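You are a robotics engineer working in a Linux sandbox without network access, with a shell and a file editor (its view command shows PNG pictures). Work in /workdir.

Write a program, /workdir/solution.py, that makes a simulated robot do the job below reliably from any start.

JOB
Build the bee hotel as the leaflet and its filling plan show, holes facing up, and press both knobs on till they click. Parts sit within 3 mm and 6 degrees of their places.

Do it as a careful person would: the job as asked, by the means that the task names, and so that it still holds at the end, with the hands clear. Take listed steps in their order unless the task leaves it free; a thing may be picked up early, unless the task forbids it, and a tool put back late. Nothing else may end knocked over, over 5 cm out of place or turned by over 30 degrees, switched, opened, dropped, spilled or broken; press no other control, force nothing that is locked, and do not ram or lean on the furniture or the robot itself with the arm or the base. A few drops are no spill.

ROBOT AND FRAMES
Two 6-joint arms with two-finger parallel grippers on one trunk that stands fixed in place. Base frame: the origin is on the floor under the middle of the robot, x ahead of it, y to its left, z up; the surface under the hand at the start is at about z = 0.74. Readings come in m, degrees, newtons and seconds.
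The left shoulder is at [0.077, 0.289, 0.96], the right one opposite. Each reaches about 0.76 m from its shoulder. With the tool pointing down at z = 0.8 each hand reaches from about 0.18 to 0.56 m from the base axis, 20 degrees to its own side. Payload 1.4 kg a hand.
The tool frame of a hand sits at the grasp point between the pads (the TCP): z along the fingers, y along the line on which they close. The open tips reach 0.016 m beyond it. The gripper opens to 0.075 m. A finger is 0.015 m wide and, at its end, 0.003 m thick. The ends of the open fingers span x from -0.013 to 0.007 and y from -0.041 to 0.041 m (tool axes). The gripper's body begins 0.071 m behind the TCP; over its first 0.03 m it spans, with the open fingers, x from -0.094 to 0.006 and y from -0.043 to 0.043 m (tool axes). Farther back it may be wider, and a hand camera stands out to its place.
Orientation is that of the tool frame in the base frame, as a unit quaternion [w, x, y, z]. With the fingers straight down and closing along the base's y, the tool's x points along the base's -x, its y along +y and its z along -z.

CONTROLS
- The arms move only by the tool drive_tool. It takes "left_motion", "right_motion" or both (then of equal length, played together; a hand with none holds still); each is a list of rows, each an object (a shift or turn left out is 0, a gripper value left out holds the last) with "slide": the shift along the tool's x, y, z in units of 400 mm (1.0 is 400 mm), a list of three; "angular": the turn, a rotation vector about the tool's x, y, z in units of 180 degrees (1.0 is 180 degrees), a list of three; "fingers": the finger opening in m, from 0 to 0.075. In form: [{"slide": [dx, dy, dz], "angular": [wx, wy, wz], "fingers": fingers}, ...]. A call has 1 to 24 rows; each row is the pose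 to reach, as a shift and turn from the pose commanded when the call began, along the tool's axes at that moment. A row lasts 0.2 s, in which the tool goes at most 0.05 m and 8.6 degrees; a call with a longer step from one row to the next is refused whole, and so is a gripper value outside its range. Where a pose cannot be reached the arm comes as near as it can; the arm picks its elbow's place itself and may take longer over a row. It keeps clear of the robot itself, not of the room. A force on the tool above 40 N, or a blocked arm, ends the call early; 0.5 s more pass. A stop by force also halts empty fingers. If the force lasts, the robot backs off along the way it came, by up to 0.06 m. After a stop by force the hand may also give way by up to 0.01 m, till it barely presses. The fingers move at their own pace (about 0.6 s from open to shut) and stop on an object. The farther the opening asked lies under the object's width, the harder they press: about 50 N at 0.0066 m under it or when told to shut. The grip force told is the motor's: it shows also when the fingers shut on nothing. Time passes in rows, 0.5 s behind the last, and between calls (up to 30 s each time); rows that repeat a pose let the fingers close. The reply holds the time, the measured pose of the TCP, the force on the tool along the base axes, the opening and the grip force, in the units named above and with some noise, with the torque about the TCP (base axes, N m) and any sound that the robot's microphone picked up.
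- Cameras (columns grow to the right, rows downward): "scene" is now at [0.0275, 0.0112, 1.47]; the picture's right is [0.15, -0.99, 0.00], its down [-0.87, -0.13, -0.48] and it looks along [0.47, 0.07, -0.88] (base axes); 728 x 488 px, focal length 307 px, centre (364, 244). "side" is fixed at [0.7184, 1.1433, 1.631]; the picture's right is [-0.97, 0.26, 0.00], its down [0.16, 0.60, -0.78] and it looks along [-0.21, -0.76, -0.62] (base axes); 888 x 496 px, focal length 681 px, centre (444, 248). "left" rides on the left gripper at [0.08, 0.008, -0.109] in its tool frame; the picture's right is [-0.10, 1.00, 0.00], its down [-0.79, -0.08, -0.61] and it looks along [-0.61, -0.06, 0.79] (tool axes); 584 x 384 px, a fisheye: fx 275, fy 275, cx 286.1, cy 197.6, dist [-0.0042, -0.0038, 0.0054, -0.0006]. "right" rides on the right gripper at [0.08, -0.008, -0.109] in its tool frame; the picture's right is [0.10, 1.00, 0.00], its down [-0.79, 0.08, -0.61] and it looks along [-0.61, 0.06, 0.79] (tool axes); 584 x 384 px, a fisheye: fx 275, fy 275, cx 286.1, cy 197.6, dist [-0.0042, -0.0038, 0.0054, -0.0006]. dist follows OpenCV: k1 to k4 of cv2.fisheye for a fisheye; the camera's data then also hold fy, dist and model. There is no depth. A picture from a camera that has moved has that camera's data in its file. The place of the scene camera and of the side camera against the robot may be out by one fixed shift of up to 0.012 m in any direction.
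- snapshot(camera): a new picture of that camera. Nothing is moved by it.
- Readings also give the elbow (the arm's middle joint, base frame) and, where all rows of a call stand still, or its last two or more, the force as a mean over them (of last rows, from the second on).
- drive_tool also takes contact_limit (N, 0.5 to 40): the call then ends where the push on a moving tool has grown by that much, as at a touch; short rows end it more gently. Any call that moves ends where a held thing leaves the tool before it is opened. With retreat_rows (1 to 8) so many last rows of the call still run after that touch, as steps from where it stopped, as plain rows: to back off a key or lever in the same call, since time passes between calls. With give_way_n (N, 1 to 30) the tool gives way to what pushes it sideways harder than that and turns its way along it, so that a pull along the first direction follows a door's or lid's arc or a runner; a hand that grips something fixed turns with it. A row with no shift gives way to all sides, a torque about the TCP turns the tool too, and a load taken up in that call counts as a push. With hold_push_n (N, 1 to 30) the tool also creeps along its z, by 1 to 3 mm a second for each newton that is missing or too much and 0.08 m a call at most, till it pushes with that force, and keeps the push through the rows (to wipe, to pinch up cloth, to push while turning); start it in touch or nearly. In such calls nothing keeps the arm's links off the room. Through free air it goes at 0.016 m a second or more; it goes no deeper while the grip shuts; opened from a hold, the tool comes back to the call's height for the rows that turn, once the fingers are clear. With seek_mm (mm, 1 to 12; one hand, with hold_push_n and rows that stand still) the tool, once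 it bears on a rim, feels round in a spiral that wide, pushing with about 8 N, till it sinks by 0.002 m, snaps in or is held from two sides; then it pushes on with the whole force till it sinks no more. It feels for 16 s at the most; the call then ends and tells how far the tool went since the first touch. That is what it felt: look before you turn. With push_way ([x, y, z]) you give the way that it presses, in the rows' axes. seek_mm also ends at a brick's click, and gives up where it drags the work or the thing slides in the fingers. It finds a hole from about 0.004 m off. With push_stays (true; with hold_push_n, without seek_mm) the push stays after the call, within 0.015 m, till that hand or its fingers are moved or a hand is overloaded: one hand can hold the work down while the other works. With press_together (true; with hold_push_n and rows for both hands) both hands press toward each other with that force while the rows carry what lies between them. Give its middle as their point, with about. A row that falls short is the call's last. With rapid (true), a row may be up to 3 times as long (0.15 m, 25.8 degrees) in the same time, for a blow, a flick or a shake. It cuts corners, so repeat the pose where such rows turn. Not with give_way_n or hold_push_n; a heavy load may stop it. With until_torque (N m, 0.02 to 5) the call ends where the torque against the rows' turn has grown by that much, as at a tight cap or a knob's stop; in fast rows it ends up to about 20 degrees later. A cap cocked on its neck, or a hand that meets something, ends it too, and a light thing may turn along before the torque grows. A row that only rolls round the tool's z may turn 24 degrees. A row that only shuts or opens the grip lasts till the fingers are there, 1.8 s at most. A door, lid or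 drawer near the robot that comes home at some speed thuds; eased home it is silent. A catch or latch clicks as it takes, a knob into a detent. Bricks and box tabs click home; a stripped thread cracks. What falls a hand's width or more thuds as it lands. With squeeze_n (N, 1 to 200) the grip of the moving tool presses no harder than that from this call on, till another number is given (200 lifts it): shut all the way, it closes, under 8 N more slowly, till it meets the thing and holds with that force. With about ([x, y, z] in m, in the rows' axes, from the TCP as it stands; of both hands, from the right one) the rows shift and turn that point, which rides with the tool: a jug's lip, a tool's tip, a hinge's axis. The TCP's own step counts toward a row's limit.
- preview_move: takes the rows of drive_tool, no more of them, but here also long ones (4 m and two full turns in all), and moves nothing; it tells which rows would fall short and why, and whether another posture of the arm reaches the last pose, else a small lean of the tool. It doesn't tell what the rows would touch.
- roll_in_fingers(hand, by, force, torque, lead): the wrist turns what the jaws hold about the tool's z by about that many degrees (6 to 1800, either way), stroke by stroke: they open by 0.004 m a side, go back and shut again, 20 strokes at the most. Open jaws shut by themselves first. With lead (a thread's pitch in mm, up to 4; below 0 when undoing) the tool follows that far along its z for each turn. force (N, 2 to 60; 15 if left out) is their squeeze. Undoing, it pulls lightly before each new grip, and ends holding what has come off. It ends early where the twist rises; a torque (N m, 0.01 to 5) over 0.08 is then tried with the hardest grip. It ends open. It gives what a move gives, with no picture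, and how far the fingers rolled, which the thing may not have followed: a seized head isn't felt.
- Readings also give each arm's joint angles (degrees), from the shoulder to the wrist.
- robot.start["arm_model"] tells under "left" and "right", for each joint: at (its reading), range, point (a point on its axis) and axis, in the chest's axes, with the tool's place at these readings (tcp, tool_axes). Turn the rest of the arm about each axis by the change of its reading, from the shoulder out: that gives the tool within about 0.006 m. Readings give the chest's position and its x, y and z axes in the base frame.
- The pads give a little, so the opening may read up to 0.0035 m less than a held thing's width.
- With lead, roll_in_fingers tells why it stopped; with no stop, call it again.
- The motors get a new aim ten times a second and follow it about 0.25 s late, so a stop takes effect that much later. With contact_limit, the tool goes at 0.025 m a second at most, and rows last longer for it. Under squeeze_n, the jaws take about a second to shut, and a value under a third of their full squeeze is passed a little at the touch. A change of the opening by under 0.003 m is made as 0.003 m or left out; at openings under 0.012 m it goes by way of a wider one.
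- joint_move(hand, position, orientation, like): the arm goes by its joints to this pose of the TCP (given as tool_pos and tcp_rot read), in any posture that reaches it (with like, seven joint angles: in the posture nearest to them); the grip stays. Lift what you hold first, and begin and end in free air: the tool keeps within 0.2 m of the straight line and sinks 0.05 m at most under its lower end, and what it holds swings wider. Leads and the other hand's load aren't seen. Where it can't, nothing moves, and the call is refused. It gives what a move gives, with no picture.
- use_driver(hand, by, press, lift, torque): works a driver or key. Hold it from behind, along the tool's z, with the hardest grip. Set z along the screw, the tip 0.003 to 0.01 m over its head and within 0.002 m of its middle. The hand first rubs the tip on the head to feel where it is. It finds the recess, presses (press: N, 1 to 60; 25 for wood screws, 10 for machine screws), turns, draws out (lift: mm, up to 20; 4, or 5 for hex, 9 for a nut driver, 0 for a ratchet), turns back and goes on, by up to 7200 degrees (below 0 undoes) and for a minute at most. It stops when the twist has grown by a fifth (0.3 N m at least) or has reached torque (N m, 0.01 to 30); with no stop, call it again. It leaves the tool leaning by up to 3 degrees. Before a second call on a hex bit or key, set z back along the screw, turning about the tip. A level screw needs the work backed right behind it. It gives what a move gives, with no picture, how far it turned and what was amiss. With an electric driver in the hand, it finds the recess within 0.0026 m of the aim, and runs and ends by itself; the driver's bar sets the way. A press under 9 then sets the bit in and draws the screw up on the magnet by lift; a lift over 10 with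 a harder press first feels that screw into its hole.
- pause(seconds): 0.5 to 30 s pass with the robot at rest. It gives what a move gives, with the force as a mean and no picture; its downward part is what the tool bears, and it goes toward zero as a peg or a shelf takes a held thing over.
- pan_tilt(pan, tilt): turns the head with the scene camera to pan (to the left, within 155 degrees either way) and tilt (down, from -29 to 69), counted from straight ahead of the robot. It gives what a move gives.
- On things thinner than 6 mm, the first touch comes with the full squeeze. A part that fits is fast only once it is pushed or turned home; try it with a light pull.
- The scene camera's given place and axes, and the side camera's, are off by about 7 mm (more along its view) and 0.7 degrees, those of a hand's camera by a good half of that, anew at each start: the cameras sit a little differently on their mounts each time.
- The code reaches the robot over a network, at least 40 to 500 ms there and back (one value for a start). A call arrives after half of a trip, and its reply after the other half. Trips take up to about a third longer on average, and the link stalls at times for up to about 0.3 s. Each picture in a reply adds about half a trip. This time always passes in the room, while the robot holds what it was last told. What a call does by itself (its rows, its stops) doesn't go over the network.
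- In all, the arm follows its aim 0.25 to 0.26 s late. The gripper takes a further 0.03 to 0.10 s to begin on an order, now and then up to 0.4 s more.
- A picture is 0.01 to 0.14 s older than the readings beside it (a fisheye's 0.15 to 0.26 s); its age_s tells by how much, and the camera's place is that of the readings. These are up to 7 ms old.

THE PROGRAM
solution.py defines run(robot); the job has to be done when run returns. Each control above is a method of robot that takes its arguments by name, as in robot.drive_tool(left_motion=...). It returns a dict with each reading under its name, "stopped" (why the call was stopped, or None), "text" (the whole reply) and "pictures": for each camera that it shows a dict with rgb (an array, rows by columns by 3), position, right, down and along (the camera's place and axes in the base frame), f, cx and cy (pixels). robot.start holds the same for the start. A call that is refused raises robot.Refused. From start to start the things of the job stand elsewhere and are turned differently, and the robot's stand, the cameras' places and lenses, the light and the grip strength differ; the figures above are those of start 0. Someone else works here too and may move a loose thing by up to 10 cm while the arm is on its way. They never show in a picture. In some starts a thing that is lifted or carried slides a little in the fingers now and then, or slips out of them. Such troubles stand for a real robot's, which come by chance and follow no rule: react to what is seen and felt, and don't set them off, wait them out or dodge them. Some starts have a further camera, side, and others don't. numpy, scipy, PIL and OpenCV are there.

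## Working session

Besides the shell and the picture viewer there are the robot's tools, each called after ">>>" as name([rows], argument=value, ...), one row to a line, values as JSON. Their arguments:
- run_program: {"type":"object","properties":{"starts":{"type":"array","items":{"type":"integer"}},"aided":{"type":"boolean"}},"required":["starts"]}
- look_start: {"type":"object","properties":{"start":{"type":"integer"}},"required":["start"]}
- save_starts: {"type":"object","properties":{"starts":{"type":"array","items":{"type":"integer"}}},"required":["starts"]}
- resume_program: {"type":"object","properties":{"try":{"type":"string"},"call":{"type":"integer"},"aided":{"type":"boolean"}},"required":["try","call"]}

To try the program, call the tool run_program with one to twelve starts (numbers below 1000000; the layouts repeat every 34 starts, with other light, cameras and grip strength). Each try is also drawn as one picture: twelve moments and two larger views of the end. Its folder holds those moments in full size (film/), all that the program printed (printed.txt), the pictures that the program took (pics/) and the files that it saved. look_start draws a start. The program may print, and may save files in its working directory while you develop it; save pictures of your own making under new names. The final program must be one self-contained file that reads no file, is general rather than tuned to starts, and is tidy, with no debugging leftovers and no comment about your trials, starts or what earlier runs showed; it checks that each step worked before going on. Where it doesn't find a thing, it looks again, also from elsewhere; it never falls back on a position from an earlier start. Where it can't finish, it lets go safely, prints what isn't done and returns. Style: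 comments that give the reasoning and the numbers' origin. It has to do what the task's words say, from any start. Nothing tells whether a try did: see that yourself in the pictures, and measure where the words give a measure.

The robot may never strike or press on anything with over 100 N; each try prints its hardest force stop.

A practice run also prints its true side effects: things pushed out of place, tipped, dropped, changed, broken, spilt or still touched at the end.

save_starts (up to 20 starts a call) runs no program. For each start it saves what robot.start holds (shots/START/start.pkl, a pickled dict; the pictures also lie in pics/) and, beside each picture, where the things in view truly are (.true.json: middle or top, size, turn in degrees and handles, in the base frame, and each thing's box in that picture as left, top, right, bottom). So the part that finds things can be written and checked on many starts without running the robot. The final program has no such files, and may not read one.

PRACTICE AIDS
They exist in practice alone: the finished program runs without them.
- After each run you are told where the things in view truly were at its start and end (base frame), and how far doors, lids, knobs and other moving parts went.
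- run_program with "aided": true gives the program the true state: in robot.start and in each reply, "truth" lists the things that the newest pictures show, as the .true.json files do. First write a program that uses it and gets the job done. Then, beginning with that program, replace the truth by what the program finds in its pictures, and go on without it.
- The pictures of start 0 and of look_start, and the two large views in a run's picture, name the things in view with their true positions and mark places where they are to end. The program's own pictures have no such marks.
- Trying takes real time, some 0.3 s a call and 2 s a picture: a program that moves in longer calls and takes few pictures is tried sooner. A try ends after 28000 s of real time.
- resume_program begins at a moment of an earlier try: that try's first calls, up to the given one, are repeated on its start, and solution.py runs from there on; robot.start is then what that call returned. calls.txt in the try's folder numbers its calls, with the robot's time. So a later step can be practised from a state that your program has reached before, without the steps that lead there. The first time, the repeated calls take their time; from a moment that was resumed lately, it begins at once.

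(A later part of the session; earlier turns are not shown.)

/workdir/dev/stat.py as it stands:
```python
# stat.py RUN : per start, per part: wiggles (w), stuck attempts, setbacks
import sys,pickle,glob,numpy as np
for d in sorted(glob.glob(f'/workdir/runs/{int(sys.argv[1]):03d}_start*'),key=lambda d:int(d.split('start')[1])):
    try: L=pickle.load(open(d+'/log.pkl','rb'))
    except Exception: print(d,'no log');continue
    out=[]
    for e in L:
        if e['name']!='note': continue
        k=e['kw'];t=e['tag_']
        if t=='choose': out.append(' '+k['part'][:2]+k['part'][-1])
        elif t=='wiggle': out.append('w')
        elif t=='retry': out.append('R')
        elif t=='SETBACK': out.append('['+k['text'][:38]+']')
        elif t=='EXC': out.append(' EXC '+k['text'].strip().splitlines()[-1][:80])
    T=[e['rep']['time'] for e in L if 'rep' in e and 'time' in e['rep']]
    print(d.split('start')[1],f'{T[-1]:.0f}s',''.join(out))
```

>>> run_program(starts=[138,139,146,149,142,159,126,127,128,129,130,131])

```text
start 138: the program ran to its end; ended at 2373 s after 714 calls; force stops 6, the hardest at 44 N; side effects: none; picture: runs/024_start138/film.png
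truly, at the start (base frame, m): long divider middle [0.204, -0.471, 0.776], turned -90.0 degrees; short divider middle [0.29, -0.471, 0.776], turned -90.0 degrees; long divider middle [0.247, -0.471, 0.776], turned -90.0 degrees; short divider middle [0.333, -0.471, 0.776], turned -90.0 degrees; drilled block middle [0.411, -0.562, 0.782], turned -5.0 degrees; clay block middle [0.442, 0.013, 0.782], turned 5.0 degrees; drilled block middle [0.38, -0.625, 0.782], turned -89.0 degrees; reed bundle middle [0.484, -0.536, 0.782], turned -163.0 degrees; drilled log middle [0.431, -0.316, 0.783], turned -82.0 degrees; reed bundle middle [0.465, -0.409, 0.782], turned 145.0 degrees; drilled log middle [0.353, 0.299, 0.783], turned 34.0 degrees; reed bundle middle [0.527, -0.319, 0.782], turned -144.0 degrees; drilled block middle [0.551, 0.186, 0.782], turned -174.0 degrees; bird guard middle [0.284, 0.128, 0.754], turned -90.0 degrees; red knob middle [0.582, 0.257, 0.751], turned 141.0 degrees; red knob middle [0.223, 0.368, 0.751], turned 53.0 degrees
truly, at the end (base frame, m): long divider middle [0.463, -0.345, 0.778], turned 89.0 degrees; short divider middle [0.435, -0.315, 0.778], turned -1.0 degrees; long divider middle [0.405, -0.344, 0.778], turned 89.0 degrees; short divider middle [0.433, -0.374, 0.778], turned -2.0 degrees; drilled block middle [0.492, -0.404, 0.79], turned 179.0 degrees; clay block middle [0.376, -0.343, 0.79], turned -91.0 degrees; drilled block middle [0.376, -0.402, 0.79], turned 89.0 degrees; reed bundle middle [0.492, -0.347, 0.79], turned -20.0 degrees; drilled log middle [0.433, -0.344, 0.79], turned 5.0 degrees; reed bundle middle [0.433, -0.404, 0.79], turned 176.0 degrees; drilled log middle [0.492, -0.286, 0.791], turned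 -66.0 degrees; reed bundle middle [0.435, -0.286, 0.79], turned 27.0 degrees; drilled block middle [0.377, -0.285, 0.79], turned 89.0 degrees; bird guard middle [0.434, -0.345, 0.859], turned -91.0 degrees; red knob middle [0.433, -0.451, 0.869], turned -159.0 degrees; red knob middle [0.436, -0.239, 0.869], turned 50.0 degrees
knobs: knob 1 is not seated
knobs: the right arm's move was cut short (stopped in row 9 (right hand): the held thing left the tool)
knobs: the right arm's move was cut short (stopped in row 3 (right hand): the held thing left the tool)
knobs: knob 1 is not where it was
knobs: knob 1 is not where it was
knobs: knob 1 does not go in
knobs: the right arm's move was cut short (stopped in row 5 (right hand): the force on the tool passed its limit at 42 N (the readings are from after the stop))
knobs: the right arm's move was cut short (stopped in row 13 (right hand): the force on the tool passed its limit at 43 N (the readings are from after the stop))
knobs: the right arm's move was cut short (stopped in row 13 (right hand): the force on the tool passed its limit at 40 N (the readings are from after the stop))
knobs: the right arm's move was cut short (stopped in row 12 (right hand): the force on the tool passed its limit at 44 N (the readings are from after the stop))
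knobs: the right arm's move was cut short (stopped in row 13 (right hand): the force on the tool passed its limit at 43 N (the readings are from after the stop))
knobs: the right arm's move was cut short (stopped in row 11 (right hand): the force on the tool passed its limit at 44 N (the readings are from after the stop))
knobs: there is no room to take knob 1 and set it down
The bee hotel is built and both knobs have clicked.

start 139: the program ran to its end; ended at 1324 s after 495 calls; force stops 0; side effects: none; picture: runs/024_start139/film.png
truly, at the start (base frame, m): long divider middle [0.291, -0.481, 0.776], turned -63.0 degrees; short divider middle [0.368, -0.443, 0.776], turned -63.0 degrees; long divider middle [0.329, -0.462, 0.776], turned -63.0 degrees; short divider middle [0.406, -0.423, 0.776], turned -63.0 degrees; drilled block middle [0.505, -0.453, 0.782], turned 86.0 degrees; clay block middle [0.545, 0.116, 0.782], turned -106.0 degrees; drilled block middle [0.498, -0.375, 0.782], turned 8.0 degrees; reed bundle middle [0.51, -0.538, 0.782], turned -47.0 degrees; drilled log middle [0.569, -0.446, 0.783], turned -101.0 degrees; reed bundle middle [0.483, -0.622, 0.782], turned 69.0 degrees; drilled log middle [0.668, 0.112, 0.783], turned 1.0 degrees; reed bundle middle [0.259, -0.273, 0.782], turned -92.0 degrees; drilled block middle [0.693, 0.265, 0.782], turned -60.0 degrees; bird guard middle [0.351, 0.149, 0.754], turned 90.0 degrees; red knob middle [0.393, 0.335, 0.751], turned -169.0 degrees; red knob middle [0.305, 0.338, 0.751], turned -59.0 degrees
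truly, at the end (base frame, m): long divider middle [0.439, -0.149, 0.778], turned 90.0 degrees; short divider middle [0.41, -0.119, 0.778], turned 0.0 degrees; long divider middle [0.381, -0.15, 0.778], turned 90.0 degrees; short divider middle [0.411, -0.179, 0.778], turned 0.0 degrees; drilled block middle [0.469, -0.209, 0.79], turned 180.0 degrees; clay block middle [0.352, -0.15, 0.79], turned -180.0 degrees; drilled block middle [0.351, -0.091, 0.79], turned 90.0 degrees; reed bundle middle [0.409, -0.207, 0.79], turned 0.0 degrees; drilled log middle [0.411, -0.151, 0.79], turned -62.0 degrees; reed bundle middle [0.469, -0.151, 0.79], turned 47.0 degrees; drilled log middle [0.466, -0.091, 0.791], turned 6.0 degrees; reed bundle middle [0.41, -0.091, 0.79], turned 78.0 degrees; drilled block middle [0.352, -0.209, 0.79], turned -90.0 degrees; bird guard middle [0.41, -0.15, 0.859], turned 90.0 degrees; red knob middle [0.41, -0.044, 0.869], turned 149.0 degrees; red knob middle [0.41, -0.256, 0.869], turned -174.0 degrees
The bee hotel is built and both knobs have clicked.

start 146: the program ran to its end; ended at 1538 s after 507 calls; force stops 0; side effects: none; picture: runs/024_start146/film.png
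truly, at the start (base frame, m): long divider middle [0.319, -0.296, 0.776], turned -81.0 degrees; short divider middle [0.404, -0.282, 0.776], turned -81.0 degrees; long divider middle [0.361, -0.289, 0.776], turned -81.0 degrees; short divider middle [0.446, -0.275, 0.776], turned -81.0 degrees; drilled block middle [0.526, -0.304, 0.782], turned 153.0 degrees; clay block middle [0.63, 0.138, 0.782], turned 40.0 degrees; drilled block middle [0.345, -0.492, 0.782], turned -57.0 degrees; reed bundle middle [0.641, -0.471, 0.782], turned 52.0 degrees; drilled log middle [0.282, -0.09, 0.783], turned 77.0 degrees; reed bundle middle [0.599, -0.387, 0.782], turned -68.0 degrees; drilled log middle [0.292, 0.413, 0.783], turned 160.0 degrees; reed bundle middle [0.615, -0.228, 0.782], turned -177.0 degrees; drilled block middle [0.677, 0.322, 0.782], turned 30.0 degrees; bird guard middle [0.444, 0.235, 0.754], turned -4.0 degrees; red knob middle [0.531, 0.381, 0.751], turned 112.0 degrees; red knob middle [0.455, 0.409, 0.751], turned -34.0 degrees
truly, at the end (base frame, m): long divider middle [0.489, -0.049, 0.778], turned 90.0 degrees; short divider middle [0.46, -0.021, 0.778], turned -1.0 degrees; long divider middle [0.431, -0.049, 0.778], turned -90.0 degrees; short divider middle [0.46, -0.079, 0.778], turned -180.0 degrees; drilled block middle [0.403, -0.109, 0.79], turned -90.0 degrees; clay block middle [0.401, -0.048, 0.79], turned 0.0 degrees; drilled block middle [0.517, -0.108, 0.79], turned 0.0 degrees; reed bundle middle [0.46, -0.108, 0.79], turned 73.0 degrees; drilled log middle [0.461, -0.052, 0.79], turned 19.0 degrees; reed bundle middle [0.46, 0.009, 0.79], turned -21.0 degrees; drilled log middle [0.516, 0.009, 0.791], turned 145.0 degrees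; reed bundle middle [0.518, -0.051, 0.79], turned -143.0 degrees; drilled block middle [0.403, 0.009, 0.79], turned -90.0 degrees; bird guard middle [0.459, -0.051, 0.859], turned -90.0 degrees; red knob middle [0.46, 0.056, 0.869], turned 43.0 degrees; red knob middle [0.46, -0.156, 0.869], turned -6.0 degrees
clay and drilled blocks: clay is not where it was
The bee hotel is built and both knobs have clicked.

start 149: the program ran to its end; ended at 1552 s after 531 calls; force stops 0; side effects: none; picture: runs/024_start149/film.png
truly, at the start (base frame, m): long divider middle [0.191, -0.205, 0.776], turned -100.0 degrees; short divider middle [0.276, -0.22, 0.776], turned -100.0 degrees; long divider middle [0.234, -0.212, 0.776], turned -100.0 degrees; short divider middle [0.318, -0.228, 0.776], turned -100.0 degrees; drilled block middle [0.4, -0.151, 0.782], turned -1.0 degrees; clay block middle [0.603, 0.304, 0.782], turned 98.0 degrees; drilled block middle [0.49, -0.368, 0.782], turned 42.0 degrees; reed bundle middle [0.527, -0.292, 0.782], turned 90.0 degrees; drilled log middle [0.401, -0.294, 0.783], turned -16.0 degrees; reed bundle middle [0.355, -0.412, 0.782], turned -156.0 degrees; drilled log middle [0.544, 0.439, 0.783], turned -176.0 degrees; reed bundle middle [0.524, -0.206, 0.782], turned 34.0 degrees; drilled block middle [0.43, 0.595, 0.782], turned 7.0 degrees; bird guard middle [0.317, 0.302, 0.754], turned -89.0 degrees; red knob middle [0.243, 0.503, 0.751], turned -116.0 degrees; red knob middle [0.388, 0.472, 0.751], turned 132.0 degrees
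truly, at the end (base frame, m): long divider middle [0.389, 0.049, 0.778], turned -90.0 degrees; short divider middle [0.361, 0.079, 0.778], turned 180.0 degrees; long divider middle [0.331, 0.05, 0.778], turned -90.0 degrees; short divider middle [0.361, 0.021, 0.778], turned 180.0 degrees; drilled block middle [0.303, -0.009, 0.79], turned 90.0 degrees; clay block middle [0.302, 0.05, 0.79], turned -1.0 degrees; drilled block middle [0.303, 0.108, 0.79], turned 90.0 degrees; reed bundle middle [0.359, -0.008, 0.79], turned 122.0 degrees; drilled log middle [0.359, 0.049, 0.79], turned 24.0 degrees; reed bundle middle [0.419, 0.05, 0.79], turned 154.0 degrees; drilled log middle [0.417, 0.106, 0.791], turned -125.0 degrees; reed bundle middle [0.359, 0.109, 0.79], turned 58.0 degrees; drilled block middle [0.417, -0.009, 0.79], turned 0.0 degrees; bird guard middle [0.359, 0.049, 0.859], turned -90.0 degrees; red knob middle [0.36, 0.156, 0.869], turned 163.0 degrees; red knob middle [0.36, -0.056, 0.869], turned 96.0 degrees
reed bundles: reeds 1 has slid in the fingers
The bee hotel is built and both knobs have clicked.

start 142: the program ran to its end; ended at 1179 s after 447 calls; force stops 0; side effects: none; picture: runs/024_start142/film.png
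truly, at the start (base frame, m): long divider middle [0.235, -0.2, 0.776], turned -128.0 degrees; short divider middle [0.303, -0.253, 0.776], turned -128.0 degrees; long divider middle [0.269, -0.227, 0.776], turned -128.0 degrees; short divider middle [0.337, -0.279, 0.776], turned -128.0 degrees; drilled block middle [0.456, -0.164, 0.782], turned 32.0 degrees; clay block middle [0.449, 0.256, 0.782], turned -123.0 degrees; drilled block middle [0.436, -0.301, 0.782], turned -168.0 degrees; reed bundle middle [0.456, -0.427, 0.782], turned 179.0 degrees; drilled log middle [0.517, -0.282, 0.783], turned 161.0 degrees; reed bundle middle [0.388, -0.424, 0.782], turned -74.0 degrees; drilled log middle [0.465, 0.53, 0.783], turned 173.0 degrees; reed bundle middle [0.202, 0.041, 0.782], turned -9.0 degrees; drilled block middle [0.567, 0.497, 0.782], turned -50.0 degrees; bird guard middle [0.306, 0.319, 0.754], turned -93.0 degrees; red knob middle [0.323, 0.605, 0.751], turned 51.0 degrees; red knob middle [0.515, 0.255, 0.751], turned -104.0 degrees
truly, at the end (base frame, m): long divider middle [0.331, 0.051, 0.778], turned -90.0 degrees; short divider middle [0.36, 0.08, 0.778], turned 179.0 degrees; long divider middle [0.388, 0.05, 0.778], turned -90.0 degrees; short divider middle [0.36, 0.022, 0.778], turned -180.0 degrees; drilled block middle [0.302, 0.109, 0.79], turned 89.0 degrees; clay block middle [0.301, 0.052, 0.79], turned 180.0 degrees; drilled block middle [0.302, -0.009, 0.79], turned -90.0 degrees; reed bundle middle [0.418, 0.051, 0.79], turned -80.0 degrees; drilled log middle [0.36, 0.049, 0.79], turned -168.0 degrees; reed bundle middle [0.388, -0.424, 0.782], turned -74.0 degrees; drilled log middle [0.418, 0.109, 0.791], turned 138.0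 degrees; reed bundle middle [0.202, 0.041, 0.782], turned -9.0 degrees; drilled block middle [0.418, -0.007, 0.79], turned -180.0 degrees; bird guard middle [0.306, 0.319, 0.754], turned -93.0 degrees; red knob middle [0.323, 0.605, 0.751], turned 51.0 degrees; red knob middle [0.515, 0.255, 0.751], turned -104.0 degrees
clay and drilled blocks: clay is not where it was
reed bundles: there is no room to take reeds 3 and set it down
reed bundles: there is no room to take reeds 3 and set it down
reed bundles: there is no room to take reeds 3 and set it down
reed bundles: there is no room to take reeds 3 and set it down
reed bundles: there is no room to take reeds 3 and set it down
reed bundles: there is no room to take reeds 3 and set it down
reed bundles: there is no room to take reeds 3 and set it down
reed bundles: there is no room to take reeds 3 and set it down
reed bundles: there is no room to take reeds 3 and set it down
reed bundles: there is no room to take reeds 3 and set it down
reed bundles: there is no room to take reeds 3 and set it down
reed bundles: there is no room to take reeds 3 and set it down
reed bundles: there is no room to take reeds 3 and set it down
reed bundles: there is no room to take reeds 3 and set it down
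reed bundles: there is no room to take reeds 3 and set it down
reed bundles: there is no room to take reeds 3 and set it down
reed bundles: there is no room to take reeds 3 and set it down
reed bundles: there is no room to take reeds 3 and set it down
reed bundles: there is no room to take reeds 3 and set it down
reed bundles: there is no room to take reeds 3 and set it down
reed bundles: there is no room to take reeds 3 and set it down
reed bundles: there is no room to take reeds 3 and set it down
reed bundles: there is no room to take reeds 3 and set it down
reed bundles: there is no room to take reeds 3 and set it down
reed bundles: there is no room to take reeds 3 and set it down
reed bundles: there is no room to take reeds 3 and set it down
reed bundles: there is no room to take reeds 3 and set it down
reed bundles: there is no room to take reeds 3 and set it down
reed bundles: there is no room to take reeds 3 and set it down
reed bundles: there is no room to take reeds 3 and set it down
reed bundles: there is no room to take reeds 3 and set it down
reed bundles: there is no room to take reeds 3 and set it down
reed bundles: there is no room to take reeds 3 and set it down
reed bundles: there is no room to take reeds 3 and set it down
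reed bundles: there is no room to take reeds 3 and set it down
Not done: reed bundles, bird guard, knobs

start 159: the program ran to its end; ended at 1827 s after 602 calls; force stops 0; side effects: none; picture: runs/024_start159/film.png
truly, at the start (base frame, m): long divider middle [0.317, -0.386, 0.776], turned -97.0 degrees; short divider middle [0.403, -0.397, 0.776], turned -97.0 degrees; long divider middle [0.36, -0.391, 0.776], turned -97.0 degrees; short divider middle [0.445, -0.402, 0.776], turned -97.0 degrees; drilled block middle [0.51, -0.407, 0.782], turned -90.0 degrees; clay block middle [0.605, 0.205, 0.782], turned 11.0 degrees; drilled block middle [0.432, -0.258, 0.782], turned -99.0 degrees; reed bundle middle [0.543, -0.531, 0.782], turned 127.0 degrees; drilled log middle [0.316, -0.238, 0.783], turned 138.0 degrees; reed bundle middle [0.619, -0.441, 0.782], turned 20.0 degrees; drilled log middle [0.521, 0.32, 0.783], turned -4.0 degrees; reed bundle middle [0.442, -0.573, 0.782], turned -119.0 degrees; drilled block middle [0.729, 0.263, 0.782], turned 31.0 degrees; bird guard middle [0.368, 0.184, 0.754], turned -85.0 degrees; red knob middle [0.446, 0.365, 0.751], turned -92.0 degrees; red knob middle [0.697, 0.137, 0.751], turned 14.0 degrees
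truly, at the end (base frame, m): long divider middle [0.489, -0.099, 0.778], turned 90.0 degrees; short divider middle [0.46, -0.07, 0.778], turned -1.0 degrees; long divider middle [0.431, -0.099, 0.778], turned 90.0 degrees; short divider middle [0.46, -0.128, 0.778], turned 180.0 degrees; drilled block middle [0.402, -0.041, 0.79], turned -1.0 degrees; clay block middle [0.403, -0.098, 0.79], turned -90.0 degrees; drilled block middle [0.518, -0.157, 0.79], turned 180.0 degrees; reed bundle middle [0.517, -0.099, 0.79], turned -111.0 degrees; drilled log middle [0.461, -0.1, 0.79], turned 75.0 degrees; reed bundle middle [0.46, -0.158, 0.79], turned 28.0 degrees; drilled log middle [0.518, -0.042, 0.791], turned -97.0 degrees; reed bundle middle [0.46, -0.041, 0.79], turned 27.0 degrees; drilled block middle [0.403, -0.157, 0.79], turned -90.0 degrees; bird guard middle [0.46, -0.099, 0.859], turned -90.0 degrees; red knob middle [0.46, 0.006, 0.869], turned -150.0 degrees; red knob middle [0.46, -0.206, 0.869], turned 94.0 degrees
clay and drilled blocks: block 2 is not where it was
knobs: knob 2 is not where it was
The bee hotel is built and both knobs have clicked.

start 126: the program ran to its end; ended at 1341 s after 501 calls; force stops 0; side effects: none; picture: runs/024_start126/film.png
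truly, at the start (base frame, m): long divider middle [0.256, -0.44, 0.776], turned -90.0 degrees; short divider middle [0.342, -0.44, 0.776], turned -90.0 degrees; long divider middle [0.299, -0.44, 0.776], turned -90.0 degrees; short divider middle [0.385, -0.44, 0.776], turned -90.0 degrees; drilled block middle [0.452, -0.377, 0.782], turned -29.0 degrees; clay block middle [0.621, 0.119, 0.782], turned 73.0 degrees; drilled block middle [0.334, -0.315, 0.782], turned 93.0 degrees; reed bundle middle [0.265, -0.593, 0.782], turned -84.0 degrees; drilled log middle [0.446, -0.481, 0.783], turned 100.0 degrees; reed bundle middle [0.556, -0.356, 0.782], turned -56.0 degrees; drilled log middle [0.531, 0.166, 0.783], turned -157.0 degrees; reed bundle middle [0.493, -0.56, 0.782], turned -107.0 degrees; drilled block middle [0.487, 0.027, 0.782], turned -90.0 degrees; bird guard middle [0.327, 0.11, 0.754], turned -90.0 degrees; red knob middle [0.445, 0.263, 0.751], turned 94.0 degrees; red knob middle [0.6, 0.007, 0.751], turned 107.0 degrees
truly, at the end (base frame, m): long divider middle [0.439, -0.149, 0.778], turned 90.0 degrees; short divider middle [0.41, -0.12, 0.778], turned 0.0 degrees; long divider middle [0.381, -0.149, 0.778], turned 90.0 degrees; short divider middle [0.411, -0.179, 0.778], turned 0.0 degrees; drilled block middle [0.468, -0.209, 0.79], turned 0.0 degrees; clay block middle [0.351, -0.15, 0.79], turned -1.0 degrees; drilled block middle [0.352, -0.208, 0.79], turned 180.0 degrees; reed bundle middle [0.41, -0.091, 0.79], turned -31.0 degrees; drilled log middle [0.409, -0.149, 0.79], turned 149.0 degrees; reed bundle middle [0.468, -0.149, 0.79], turned 54.0 degrees; drilled log middle [0.467, -0.092, 0.791], turned 124.0 degrees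; reed bundle middle [0.411, -0.207, 0.79], turned -56.0 degrees; drilled block middle [0.353, -0.091, 0.79], turned 180.0 degrees; bird guard middle [0.41, -0.15, 0.859], turned -90.0 degrees; red knob middle [0.41, -0.044, 0.869], turned -44.0 degrees; red knob middle [0.41, -0.256, 0.869], turned -150.0 degrees
knobs: knob 1 is not where it was
The bee hotel is built and both knobs have clicked.

start 127: the program ran to its end; ended at 1407 s after 477 calls; force stops 0; side effects: none; picture: runs/024_start127/film.png
truly, at the start (base frame, m): long divider middle [0.206, -0.29, 0.776], turned -90.0 degrees; short divider middle [0.292, -0.29, 0.776], turned -90.0 degrees; long divider middle [0.249, -0.29, 0.776], turned -90.0 degrees; short divider middle [0.335, -0.29, 0.776], turned -90.0 degrees; drilled block middle [0.396, -0.339, 0.782], turned 10.0 degrees; clay block middle [0.496, 0.179, 0.782], turned -145.0 degrees; drilled block middle [0.214, -0.045, 0.782], turned 75.0 degrees; reed bundle middle [0.487, -0.298, 0.782], turned -140.0 degrees; drilled log middle [0.217, -0.131, 0.783], turned 147.0 degrees; reed bundle middle [0.422, -0.193, 0.782], turned 97.0 degrees; drilled log middle [0.535, 0.345, 0.783], turned -125.0 degrees; reed bundle middle [0.507, -0.188, 0.782], turned -114.0 degrees; drilled block middle [0.454, 0.293, 0.782], turned 172.0 degrees; bird guard middle [0.285, 0.284, 0.754], turned -70.0 degrees; red knob middle [0.471, 0.391, 0.751], turned -90.0 degrees; red knob middle [0.207, 0.5, 0.751], turned 143.0 degrees
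truly, at the end (base frame, m): long divider middle [0.389, 0.0, 0.778], turned 90.0 degrees; short divider middle [0.361, 0.028, 0.778], turned 180.0 degrees; long divider middle [0.331, 0.0, 0.778], turned -90.0 degrees; short divider middle [0.361, -0.029, 0.778], turned 179.0 degrees; drilled block middle [0.418, -0.057, 0.79], turned 179.0 degrees; clay block middle [0.301, 0.0, 0.79], turned 180.0 degrees; drilled block middle [0.302, -0.059, 0.79], turned 180.0 degrees; reed bundle middle [0.361, -0.059, 0.79], turned -104.0 degrees; drilled log middle [0.359, -0.001, 0.79], turned 140.0 degrees; reed bundle middle [0.419, -0.002, 0.79], turned 168.0 degrees; drilled log middle [0.417, 0.058, 0.791], turned 143.0 degrees; reed bundle middle [0.36, 0.057, 0.79], turned 30.0 degrees; drilled block middle [0.302, 0.058, 0.79], turned 1.0 degrees; bird guard middle [0.36, -0.001, 0.859], turned -90.0 degrees; red knob middle [0.36, 0.106, 0.869], turned 140.0 degrees; red knob middle [0.36, -0.106, 0.869], turned -17.0 degrees
clay and drilled blocks: clay is not where it was
The bee hotel is built and both knobs have clicked.

start 128: the program ran to its end; ended at 1406 s after 503 calls; force stops 0; side effects: none; picture: runs/024_start128/film.png
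truly, at the start (base frame, m): long divider middle [0.233, -0.279, 0.776], turned -91.0 degrees; short divider middle [0.319, -0.28, 0.776], turned -91.0 degrees; long divider middle [0.276, -0.28, 0.776], turned -91.0 degrees; short divider middle [0.362, -0.281, 0.776], turned -91.0 degrees; drilled block middle [0.442, -0.331, 0.782], turned -23.0 degrees; clay block middle [0.459, 0.279, 0.782], turned -177.0 degrees; drilled block middle [0.484, -0.249, 0.782], turned -165.0 degrees; reed bundle middle [0.547, -0.327, 0.782], turned 2.0 degrees; drilled log middle [0.268, -0.098, 0.783], turned -12.0 degrees; reed bundle middle [0.518, -0.403, 0.782], turned -95.0 degrees; drilled log middle [0.557, 0.593, 0.783], turned -28.0 degrees; reed bundle middle [0.575, -0.151, 0.782], turned 109.0 degrees; drilled block middle [0.361, 0.373, 0.782], turned 139.0 degrees; bird guard middle [0.319, 0.55, 0.754], turned -97.0 degrees; red knob middle [0.534, 0.397, 0.751], turned 33.0 degrees; red knob middle [0.649, 0.385, 0.751], turned 175.0 degrees
truly, at the end (base frame, m): long divider middle [0.439, 0.05, 0.778], turned 90.0 degrees; short divider middle [0.41, 0.079, 0.778], turned 180.0 degrees; long divider middle [0.38, 0.051, 0.778], turned 90.0 degrees; short divider middle [0.41, 0.022, 0.778], turned -180.0 degrees; drilled block middle [0.468, -0.007, 0.79], turned -90.0 degrees; clay block middle [0.351, 0.05, 0.79], turned 90.0 degrees; drilled block middle [0.353, -0.009, 0.79], turned -90.0 degrees; reed bundle middle [0.409, -0.008, 0.79], turned 34.0 degrees; drilled log middle [0.408, 0.05, 0.79], turned 117.0 degrees; reed bundle middle [0.411, 0.108, 0.79], turned -41.0 degrees; drilled log middle [0.466, 0.107, 0.791], turned -93.0 degrees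; reed bundle middle [0.467, 0.051, 0.79], turned -147.0 degrees; drilled block middle [0.351, 0.108, 0.79], turned 0.0 degrees; bird guard middle [0.41, 0.05, 0.859], turned 90.0 degrees; red knob middle [0.41, 0.156, 0.869], turned -96.0 degrees; red knob middle [0.41, -0.056, 0.869], turned 82.0 degrees
The bee hotel is built and both knobs have clicked.

start 129: the program ran to its end; ended at 1540 s after 495 calls; force stops 0; side effects: none; picture: runs/024_start129/film.png
truly, at the start (base frame, m): long divider middle [0.204, -0.222, 0.776], turned -94.0 degrees; short divider middle [0.289, -0.228, 0.776], turned -94.0 degrees; long divider middle [0.247, -0.225, 0.776], turned -94.0 degrees; short divider middle [0.332, -0.231, 0.776], turned -94.0 degrees; drilled block middle [0.388, -0.397, 0.782], turned -65.0 degrees; clay block middle [0.47, 0.332, 0.782], turned 147.0 degrees; drilled block middle [0.294, -0.36, 0.782], turned -101.0 degrees; reed bundle middle [0.415, -0.148, 0.782], turned -31.0 degrees; drilled log middle [0.202, 0.018, 0.783], turned -46.0 degrees; reed bundle middle [0.417, -0.29, 0.782], turned -67.0 degrees; drilled log middle [0.43, 0.562, 0.783], turned 178.0 degrees; reed bundle middle [0.511, -0.203, 0.782], turned -171.0 degrees; drilled block middle [0.481, 0.454, 0.782], turned -85.0 degrees; bird guard middle [0.293, 0.318, 0.754], turned -94.0 degrees; red knob middle [0.206, 0.493, 0.751], turned 76.0 degrees; red knob middle [0.409, 0.502, 0.751], turned 130.0 degrees
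truly, at the end (base frame, m): long divider middle [0.388, 0.049, 0.778], turned -90.0 degrees; short divider middle [0.36, 0.078, 0.778], turned 180.0 degrees; long divider middle [0.331, 0.049, 0.778], turned -90.0 degrees; short divider middle [0.36, 0.021, 0.778], turned -179.0 degrees; drilled block middle [0.417, -0.007, 0.79], turned 0.0 degrees; clay block middle [0.302, 0.049, 0.79], turned 90.0 degrees; drilled block middle [0.302, -0.008, 0.79], turned 90.0 degrees; reed bundle middle [0.359, -0.007, 0.79], turned -55.0 degrees; drilled log middle [0.359, 0.049, 0.79], turned -38.0 degrees; reed bundle middle [0.417, 0.05, 0.79], turned 59.0 degrees; drilled log middle [0.417, 0.107, 0.791], turned -176.0 degrees; reed bundle middle [0.36, 0.106, 0.79], turned -57.0 degrees; drilled block middle [0.302, 0.108, 0.79], turned 180.0 degrees; bird guard middle [0.36, 0.049, 0.859], turned 90.0 degrees; red knob middle [0.36, 0.156, 0.869], turned -7.0 degrees; red knob middle [0.36, -0.056, 0.869], turned -58.0 degrees
clay and drilled blocks: the left arm's move was cut short (stopped in row 7 (left hand): the held thing left the tool)
The bee hotel is built and both knobs have clicked.

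start 130: the program ran to its end; ended at 1661 s after 544 calls; force stops 0; side effects: none; picture: runs/024_start130/film.png
truly, at the start (base frame, m): long divider middle [0.256, -0.29, 0.776], turned -90.0 degrees; short divider middle [0.342, -0.29, 0.776], turned -90.0 degrees; long divider middle [0.299, -0.29, 0.776], turned -90.0 degrees; short divider middle [0.385, -0.29, 0.776], turned -90.0 degrees; drilled block middle [0.467, -0.209, 0.782], turned -35.0 degrees; clay block middle [0.592, 0.281, 0.782], turned 92.0 degrees; drilled block middle [0.35, -0.425, 0.782], turned 57.0 degrees; reed bundle middle [0.517, -0.461, 0.782], turned -4.0 degrees; drilled log middle [0.476, -0.365, 0.783], turned -82.0 degrees; reed bundle middle [0.437, -0.485, 0.782], turned 88.0 degrees; drilled log middle [0.573, 0.443, 0.783], turned 135.0 degrees; reed bundle middle [0.55, -0.193, 0.782], turned -84.0 degrees; drilled block middle [0.491, 0.172, 0.782], turned -174.0 degrees; bird guard middle [0.347, 0.286, 0.754], turned -95.0 degrees; red knob middle [0.331, 0.473, 0.751], turned -46.0 degrees; red knob middle [0.569, 0.163, 0.751], turned 41.0 degrees
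truly, at the end (base frame, m): long divider middle [0.439, 0.0, 0.778], turned -90.0 degrees; short divider middle [0.41, 0.029, 0.778], turned 179.0 degrees; long divider middle [0.381, 0.0, 0.778], turned 90.0 degrees; short divider middle [0.41, -0.028, 0.778], turned -180.0 degrees; drilled block middle [0.469, -0.057, 0.79], turned -89.0 degrees; clay block middle [0.351, 0.001, 0.79], turned 0.0 degrees; drilled block middle [0.352, -0.059, 0.79], turned -180.0 degrees; reed bundle middle [0.467, 0.001, 0.79], turned 113.0 degrees; drilled log middle [0.409, 0.001, 0.79], turned -44.0 degrees; reed bundle middle [0.41, 0.059, 0.79], turned -135.0 degrees; drilled log middle [0.467, 0.059, 0.791], turned 34.0 degrees; reed bundle middle [0.41, -0.058, 0.79], turned -81.0 degrees; drilled block middle [0.351, 0.059, 0.79], turned 180.0 degrees; bird guard middle [0.41, -0.001, 0.859], turned 90.0 degrees; red knob middle [0.41, 0.106, 0.869], turned 166.0 degrees; red knob middle [0.41, -0.106, 0.869], turned 55.0 degrees
knobs: this grip on knob 2 does not suit its place
The bee hotel is built and both knobs have clicked.

start 131: the program ran to its end; ended at 1363 s after 496 calls; force stops 0; side effects: none; picture: runs/024_start131/film.png
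truly, at the start (base frame, m): long divider middle [0.31, -0.432, 0.776], turned -70.0 degrees; short divider middle [0.391, -0.403, 0.776], turned -70.0 degrees; long divider middle [0.35, -0.417, 0.776], turned -70.0 degrees; short divider middle [0.431, -0.388, 0.776], turned -70.0 degrees; drilled block middle [0.583, -0.463, 0.782], turned -91.0 degrees; clay block middle [0.563, 0.094, 0.782], turned 74.0 degrees; drilled block middle [0.432, -0.567, 0.782], turned 104.0 degrees; reed bundle middle [0.648, -0.348, 0.782], turned 97.0 degrees; drilled log middle [0.568, -0.546, 0.783], turned 21.0 degrees; reed bundle middle [0.544, -0.373, 0.782], turned 176.0 degrees; drilled log middle [0.49, 0.396, 0.783], turned -135.0 degrees; reed bundle middle [0.51, -0.269, 0.782], turned 11.0 degrees; drilled block middle [0.586, 0.252, 0.782], turned 97.0 degrees; bird guard middle [0.414, 0.161, 0.754], turned -88.0 degrees; red knob middle [0.286, 0.356, 0.751], turned 28.0 degrees; red knob middle [0.592, 0.189, 0.751], turned -100.0 degrees
truly, at the end (base frame, m): long divider middle [0.488, -0.1, 0.778], turned 90.0 degrees; short divider middle [0.46, -0.071, 0.778], turned 0.0 degrees; long divider middle [0.43, -0.1, 0.778], turned 90.0 degrees; short divider middle [0.46, -0.13, 0.778], turned 0.0 degrees; drilled block middle [0.519, -0.159, 0.79], turned -90.0 degrees; clay block middle [0.402, -0.1, 0.79], turned 0.0 degrees; drilled block middle [0.402, -0.159, 0.79], turned -90.0 degrees; reed bundle middle [0.459, -0.159, 0.79], turned 96.0 degrees; drilled log middle [0.458, -0.1, 0.79], turned 51.0 degrees; reed bundle middle [0.518, -0.098, 0.79], turned -56.0 degrees; drilled log middle [0.516, -0.041, 0.791], turned 140.0 degrees; reed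 bundle middle [0.459, -0.043, 0.79], turned 115.0 degrees; drilled block middle [0.401, -0.042, 0.79], turned 0.0 degrees; bird guard middle [0.461, -0.101, 0.859], turned -90.0 degrees; red knob middle [0.46, 0.006, 0.869], turned -86.0 degrees; red knob middle [0.46, -0.206, 0.869], turned 2.0 degrees
The bee hotel is built and both knobs have clicked.
```

```bash
cd /workdir && cp -r src tmp/src_v7 && python3 dev/stat.py 24 | cut -c1-420 && python3 dev/show.py 24 142 395 450 at,held | head -40; echo; python3 dev/show.py 24 138 455 720 held,trim | cut -c1-170 | head -230
```

```text
126 1341s  lo1 lo2 sh2 sh1w bl1 bl2 bl3 cly lo2 lo1 re1 re3 re2 gud kn1[knob 1 is not where it was] kn1 kn2 kn2
127 1407s  lo2 lo1 sh2 sh1 cly[clay is not where it was] cly bl1 bl2 bl3 lo1 lo2 re1 re2 re3 gud kn1w kn2
128 1406s  lo2 lo1 sh2 sh1ww cly bl1 bl2 bl3 lo2 lo1 re1 re2 re3 gud kn1w kn2 kn2w
129 1539s  lo2 lo1 sh1 sh2w cly[the left arm's move was cut short (sto] cly bl1 bl2 bl3 lo1w lo2 re3 re1 re2 gudw kn1 kn2
130 1661s  lo2 lo1 sh1 sh2 bl1 bl2 bl3 cly lo2 lo1 re1 re2 re3 gud kn1w kn2wwRwwR[this grip on knob 2 does not suit its ] kn2wwRwwRw
131 1362s  lo2 lo1 sh2 sh1 bl3 cly bl1 bl2 lo1 lo2 re1 re2 re3 gudww kn2 kn1 kn1w
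138 2373s  lo1 lo2 sh2 sh1 cly bl1ww bl2 bl3 lo2 lo1w re1 re2 re3 gud kn1w[knob 1 is not seated] kn1[the right arm's move was cut short (st] kn1RR[the right arm's move was cut short (st] kn1[knob 1 is not where it was] kn1[knob 1 is not where it was] kn1RRRR[knob 1 does not go in][the right arm's move was cut short (st][the right arm's move was cut short (st][the right arm's move was cut short (st][the right arm's mo
139 1324s  lo1 lo2 sh1 sh2 bl2 bl3 clyw bl1 bl1 lo2 lo1 re1 re2 re3 gud kn2w kn1 kn1
142 1179s  lo1 lo2 sh2 sh1w cly[clay is not where it was] cly bl2 bl3 bl1 lo1 lo2 re2 re3[there is no room to take reeds 3 and s] re3[there is no room to take reeds 3 and s] re3[there is no room to take reeds 3 and s] re3[there is no room to take reeds 3 and s] re3[there is no room to take reeds 3 and s] re3[there is no room to take reeds 3 and s] re3[there is no room to take reeds 3 and s] re3[there is no room to ta
146 1538s  lo2 lo1 sh1 sh2 bl2ww bl3 cly[clay is not where it was] cly bl1 lo2 lo1 re1 re2 re3 gudw kn1w kn2 kn2
149 1552s  lo2 lo1wwR sh1 sh2 bl1 bl2 bl3 cly lo1 lo2 re1[reeds 1 has slid in the fingers] re1 re2 re3 gud kn1 kn2
159 1827s  lo2 lo1 sh1 sh2 bl1w bl2[block 2 is not where it was] bl2 cly bl3 bl3 lo2 lo1 re2 re1 re3 gud kn2[knob 2 is not where it was] kn2 kn2 kn1w
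397 choose reeds 3 hand=1 pitch=5.0 i=2 n=9 take=-21.9 leave=5.2 to=house lie=1.0
397 SETBACK there is no room to take reeds 3 and set it down
400 choose reeds 3 hand=1 pitch=5.0 i=2 n=9 take=-21.9 leave=5.2 to=house lie=1.0
400 SETBACK there is no room to take reeds 3 and set it down
403 choose reeds 3 hand=1 pitch=5.0 i=2 n=9 take=-21.9 leave=5.2 to=house lie=1.0
403 SETBACK there is no room to take reeds 3 and set it down
406 choose reeds 3 hand=1 pitch=5.0 i=2 n=9 take=-21.9 leave=5.2 to=house lie=1.0
406 SETBACK there is no room to take reeds 3 and set it down
409 choose reeds 3 hand=1 pitch=5.0 i=2 n=9 take=-21.9 leave=5.2 to=house lie=1.0
409 SETBACK there is no room to take reeds 3 and set it down
412 choose reeds 3 hand=1 pitch=5.0 i=2 n=9 take=-21.9 leave=5.2 to=house lie=1.0
412 SETBACK there is no room to take reeds 3 and set it down
415 choose reeds 3 hand=1 pitch=5.0 i=2 n=9 take=-21.9 leave=5.2 to=house lie=1.0
415 SETBACK there is no room to take reeds 3 and set it down
418 choose reeds 3 hand=1 pitch=5.0 i=2 n=9 take=-21.9 leave=5.2 to=house lie=1.0
418 SETBACK there is no room to take reeds 3 and set it down
421 choose reeds 3 hand=1 pitch=5.0 i=2 n=9 take=-21.9 leave=5.2 to=house lie=1.0
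421 SETBACK there is no room to take reeds 3 and set it down
424 choose reeds 3 hand=1 pitch=5.0 i=2 n=9 take=-21.9 leave=5.2 to=house lie=1.0
424 SETBACK there is no room to take reeds 3 and set it down
427 choose reeds 3 hand=1 pitch=5.0 i=2 n=9 take=-21.9 leave=5.2 to=house lie=1.0
427 SETBACK there is no room to take reeds 3 and set it down
430 choose reeds 3 hand=1 pitch=5.0 i=2 n=9 take=-21.9 leave=5.2 to=house lie=1.0
430 SETBACK there is no room to take reeds 3 and set it down
433 choose reeds 3 hand=1 pitch=5.0 i=2 n=9 take=-21.9 leave=5.2 to=house lie=1.0
433 SETBACK there is no room to take reeds 3 and set it down
436 choose reeds 3 hand=1 pitch=5.0 i=2 n=9 take=-21.9 leave=5.2 to=house lie=1.0
436 SETBACK there is no room to take reeds 3 and set it down
439 choose reeds 3 hand=1 pitch=5.0 i=2 n=9 take=-21.9 leave=5.2 to=house lie=1.0
439 SETBACK there is no room to take reeds 3 and set it down
442 choose reeds 3 hand=1 pitch=5.0 i=2 n=9 take=-21.9 leave=5.2 to=house lie=1.0
442 SETBACK there is no room to take reeds 3 and set it down
445 choose reeds 3 hand=1 pitch=5.0 i=2 n=9 take=-21.9 leave=5.2 to=house lie=1.0
445 SETBACK there is no room to take reeds 3 and set it down

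456 choose knob 1 hand=1 pitch=24.0 i=4 n=9 take=13.4 leave=13.7 to=house lie=1.0
459 p101r knob1:1.00*
459 ends knob 1 facing=68.7 ratio=26.58397
461 p102r knob1:1.00
461 ends knob 1 facing=64.2 ratio=40.231686
463 grip knob 1 width=22.7 [-0.2 0.1 -0.4 0.1 -0.2 0.1]
467 p103r knob1:0.71 house:0.07
467 retry 
471 p104r knob1:0.37 house:0.15 house:0.62
471 retry 
473 SHORT stopped in row 3 (right hand): the held thing left the tool; the commanded pose is now the
473 SETBACK the right arm's move was cut short (stopped in row 3 (right hand): the held thing left the tool)
478 p105s house:0.80 rack:0.79
478 missing ['knob 1']
481 missing ['knob 1']
481 p106r knob1:0.71
481 fallen knob 1 merit=21.6 flat=False at=[314.4 -241.6 867.5] z=[-0.8 0.3 -0.5]
483 missing ['knob 1']
483 p107r knob1:0.80
483 fallen knob 1 merit=29.6 flat=False at=[318.8 -241.9 864.0] z=[0.2 -0.3 0.9]
485 missing ['knob 1']
485 p108r knob1:0.64
485 fallen knob 1 merit=20.0 flat=False at=[316.8 -241.7 867.1] z=[-0.6 -0.8 0.1]
488 p109r knob1:0.94
490 choose knob 1 hand=1 pitch=-15.0 i=0 n=9 take=11.8 leave=12.9 to=house lie=1.0
495 p111r knob1:0.00
495 SETBACK knob 1 is not where it was
501 missing ['knob 1']
504 missing ['knob 1']
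504 p113r knob1:1.00
504 fallen knob 1 merit=83.2 flat=False at=[315.8 -245.3 864.6] z=[-0.7 -0.7 0.3]
506 missing ['knob 1']
506 p114r knob1:0.90
506 fallen knob 1 merit=32.5 flat=False at=[318.3 -242.4 867.4] z=[0.3 -0.1 0.9]
508 p115r knob1:0.88
510 choose knob 1 hand=1 pitch=-15.0 i=0 n=9 take=9.8 leave=12.9 to=house lie=1.0
516 p117r knob1:0.00
516 SETBACK knob 1 is not where it was
523 missing ['knob 1']
526 missing ['knob 1']
526 p119r knob1:0.86
526 fallen knob 1 merit=39.2 flat=False at=[318.0 -242.2 864.8] z=[-1.0 0.3 -0.1]
528 missing ['knob 1']
528 p120r knob1:0.86
528 fallen knob 1 merit=28.9 flat=False at=[316.7 -245.9 869.0] z=[-0.7 -0.5 0.6]
530 missing ['knob 1']
530 p121r knob1:0.96
530 fallen knob 1 merit=31.1 flat=False at=[320.8 -242.6 863.0] z=[0.1 -0.0 1.0]
533 missing ['knob 1']
533 p122r knob1:0.91
533 fallen knob 1 merit=30.4 flat=False at=[321.0 -241.5 863.2] z=[0.2 -0.1 1.0]
533 ends knob 1 facing=87.4 ratio=28.310417
535 choose knob 1 hand=1 pitch=5.0 i=2 n=9 take=9.8 leave=13.7 to=house lie=1.0
538 p123r knob1:0.90
538 ends knob 1 facing=86.3 ratio=42.015278
538 p123r house:0.67
540 p124r knob1:0.96
540 ends knob 1 facing=85.0 ratio=52.360878
542 grip knob 1 width=22.6 [0.7 0.3 -0.3 -0.0 0.0 -0.1]
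545 p125r knob1:1.00 house:0.06
545 retry 
548 p126r knob1:0.85 house:0.09
548 retry 
551 p127r knob1:0.86 house:0.09
551 retry 
554 p128r knob1:0.79 house:0.08
554 retry 
555 SETBACK knob 1 does not go in
559 p129r knob1:0.68
559 hover sides=(1, 1) room=12.1
561 p130r knob1:0.87
563 HEARD pop
563 SHORT stopped in row 5 (right hand): the force on the tool passed its limit at 42 N (the reading
563 SETBACK the right arm's move was cut short (stopped in row 5 (right hand): the force on the tool passed its limit at 42 N (the readings are from after the stop))
568 p131r knob1:1.00
568 hover sides=(1, 1) room=1.6
569 SHORT stopped in row 13 (right hand): the force on the tool passed its limit at 43 N (the readin
569 SETBACK the right arm's move was cut short (stopped in row 13 (right hand): the force on the tool passed its limit at 43 N (the readings are from after the stop))
573 p132r knob1:1.00
573 hover sides=(1, 1) room=1.6
574 SHORT stopped in row 13 (right hand): the force on the tool passed its limit at 40 N (the readin
574 SETBACK the right arm's move was cut short (stopped in row 13 (right hand): the force on the tool passed its limit at 40 N (the readings are from after the stop))
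578 p133r knob1:0.87
578 hover sides=(1, 1) room=1.6
579 SHORT stopped in row 12 (right hand): the force on the tool passed its limit at 44 N (the readin
579 SETBACK the right arm's move was cut short (stopped in row 12 (right hand): the force on the tool passed its limit at 44 N (the readings are from after the stop))
583 p134r knob1:1.00
583 hover sides=(1, 1) room=1.6
584 SHORT stopped in row 13 (right hand): the force on the tool passed its limit at 43 N (the readin
584 SETBACK the right arm's move was cut short (stopped in row 13 (right hand): the force on the tool passed its limit at 43 N (the readings are from after the stop))
588 p135r knob1:0.93
588 hover sides=(1, 1) room=1.6
589 SHORT stopped in row 11 (right hand): the force on the tool passed its limit at 44 N (the readin
589 SETBACK the right arm's move was cut short (stopped in row 11 (right hand): the force on the tool passed its limit at 44 N (the readings are from after the stop))
593 p136r knob1:1.00
593 hover sides=(1, 1) room=1.6
595 p137r knob1:0.91
596 at knob 1 [47.6 9.5 17.3 1.3 -8.9 1.1] force=[5.9 4.2 4.5]
597 at knob 1 [4.0 6.8 -3.8 0.9 -0.7 1.1] force=[2.4 4.5 6.3]
600 p138r knob1:0.88*
600 placed knob 1 [3.1 2.6 -5.4 -0.5 1.0 0.0]
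605 p139s house:0.84 knob2:1.00
605 missing ['rack']
605 choose knob 1 hand=1 pitch=48.0 i=8 n=18 take=-25.6 leave=-0.8 to=[437.6 -514.4] lie=1.0
605 SETBACK there is no room to take knob 1 and set it down
608 missing ['rack', 'knob 1']
611 missing ['knob 1']
611 p141r knob1:0.77
611 fallen knob 1 merit=42.4 flat=False at=[575.1 -137.5 870.0] z=[-0.2 0.8 0.5]
613 p142r knob1:1.00
615 choose knob 1 hand=1 pitch=5.0 i=2 n=9 take=-3.8 leave=11.2 to=[437.6 -514.4] lie=1.0
622 grip knob 1 width=22.6 [0.6 0.2 -1.0 -0.1 0.3 -0.0]
625 p145r knob1:0.88
625 hover sides=(1, 1) room=11.3
627 p146r knob1:1.00
628 at knob 1 [-1.2 0.3 6.4 0.2 0.3 -0.1] force=[-6.6 1.8 1.7]
629 at knob 1 [0.4 0.3 -1.1 -0.0 -0.3 -0.1] force=[-0.4 -0.5 4.3]
632 p147r knob1:1.00
632 placed knob 1 [0.0 -0.2 -0.0 0.0 -0.0 -0.0]
637 p148s knob1:1.00 knob2:0.76
637 missing ['rack']
637 choose knob 1 hand=0 pitch=-15.0 i=0 n=9 take=11.8 leave=11.8 to=[332.6 -24.5] lie=1.0
641 p150l knob1:0.97
641 ends knob 1 facing=97.6 ratio=29.151438
643 grip knob 1 width=22.8 [0.1 -0.0 -0.9 -0.2 -0.1 0.1]
647 p151l knob1:1.00
647 hover sides=(1, 1) room=7.1
649 p152l knob1:1.00
650 at knob 1 [-1.2 -0.3 7.0 -0.0 0.3 -0.0] force=[-1.7 0.9 1.1]
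651 at knob 1 [0.4 0.2 -2.3 -0.0 0.0 0.0] force=[-2.3 2.4 2.9]
654 p153l knob1:0.00
654 placed knob 1 [0.0 0.0 0.0 0.0 0.0 0.0]
659 missing ['rack']
659 choose knob 1 hand=1 pitch=-5.0 i=1 n=9 take=13.4 leave=13.2 to=house lie=1.0
662 p155r knob1:1.00
662 ends knob 1 facing=98.2 ratio=25.438478
664 p156r knob1:1.00
664 ends knob 1 facing=92.4 ratio=37.269848
666 grip knob 1 width=22.6 [-0.8 0.7 -1.1 0.1 -0.2 -0.2]
669 p157r knob1:1.00 house:0.60
669 hover sides=(1, 1) room=17.4
671 p158r knob1:1.00 house:0.61
672 at knob 1 [0.4 0.2 18.1 0.0 -0.0 -0.1] force=[3.6 1.9 2.3]
673 at knob 1 [-0.1 -0.1 8.6 0.0 -0.2 -0.2] force=[0.5 0.3 4.8]
674 at knob 1 [-0.1 -0.6 0.2 -0.2 -0.2 -0.2] force=[-1.4 1.3 4.5]
676 at knob 1 [-0.5 -0.3 0.3 0.2 -0.1 0.0] force=[-1.4 -0.5 2.1]
677 at knob 1 [-0.2 0.2 0.1 0.4 -0.1 0.2] force=[2.4 0.7 5.0]
678 at knob 1 [-0.5 0.7 -0.9 0.5 0.1 0.1] force=[-2.9 -0.7 8.3]
679 at knob 1 [-0.7 0.8 -1.5 0.7 0.1 0.0] force=[-2.1 -0.2 12.3]
680 HEARD snap
680 at knob 1 [-0.5 0.8 -2.4 0.9 0.2 0.0] force=[-0.8 0.0 16.5]
684 p159r house:0.62 knob1:1.00
684 placed knob 1 [-0.3 -0.2 -0.3 0.1 -0.0 -0.0]
689 missing ['rack']
689 choose knob 2 hand=1 pitch=-5.0 i=1 n=9 take=13.4 leave=13.2 to=house lie=1.0
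692 p161r knob2:0.94 rack:0.02
694 p162r knob2:0.95 rack:0.10
696 grip knob 2 width=22.9 [1.3 -0.1 -0.4 -0.0 0.2 -0.0]
699 p163r knob2:0.93 house:0.71
699 hover sides=(1, 1) room=16.7
701 p164r knob2:0.94 house:0.69
702 at knob 2 [0.3 0.1 17.8 -0.1 -0.2 0.1] force=[-1.6 0.0 1.3]
703 at knob 2 [0.5 0.3 6.3 -0.1 -0.0 0.1] force=[0.1 -1.5 2.5]
705 at knob 2 [-0.1 0.1 5.1 -0.2 0.0 0.1] force=[1.2 -2.6 8.3]
706 HEARD snap
706 at knob 2 [-1.4 -1.4 -4.4 -0.6 0.6 0.0] force=[-2.5 0.4 8.1]
710 p165r house:0.67 knob2:1.00
710 placed knob 2 [-0.0 0.0 -0.3 -0.1 -0.0 -0.0]
```

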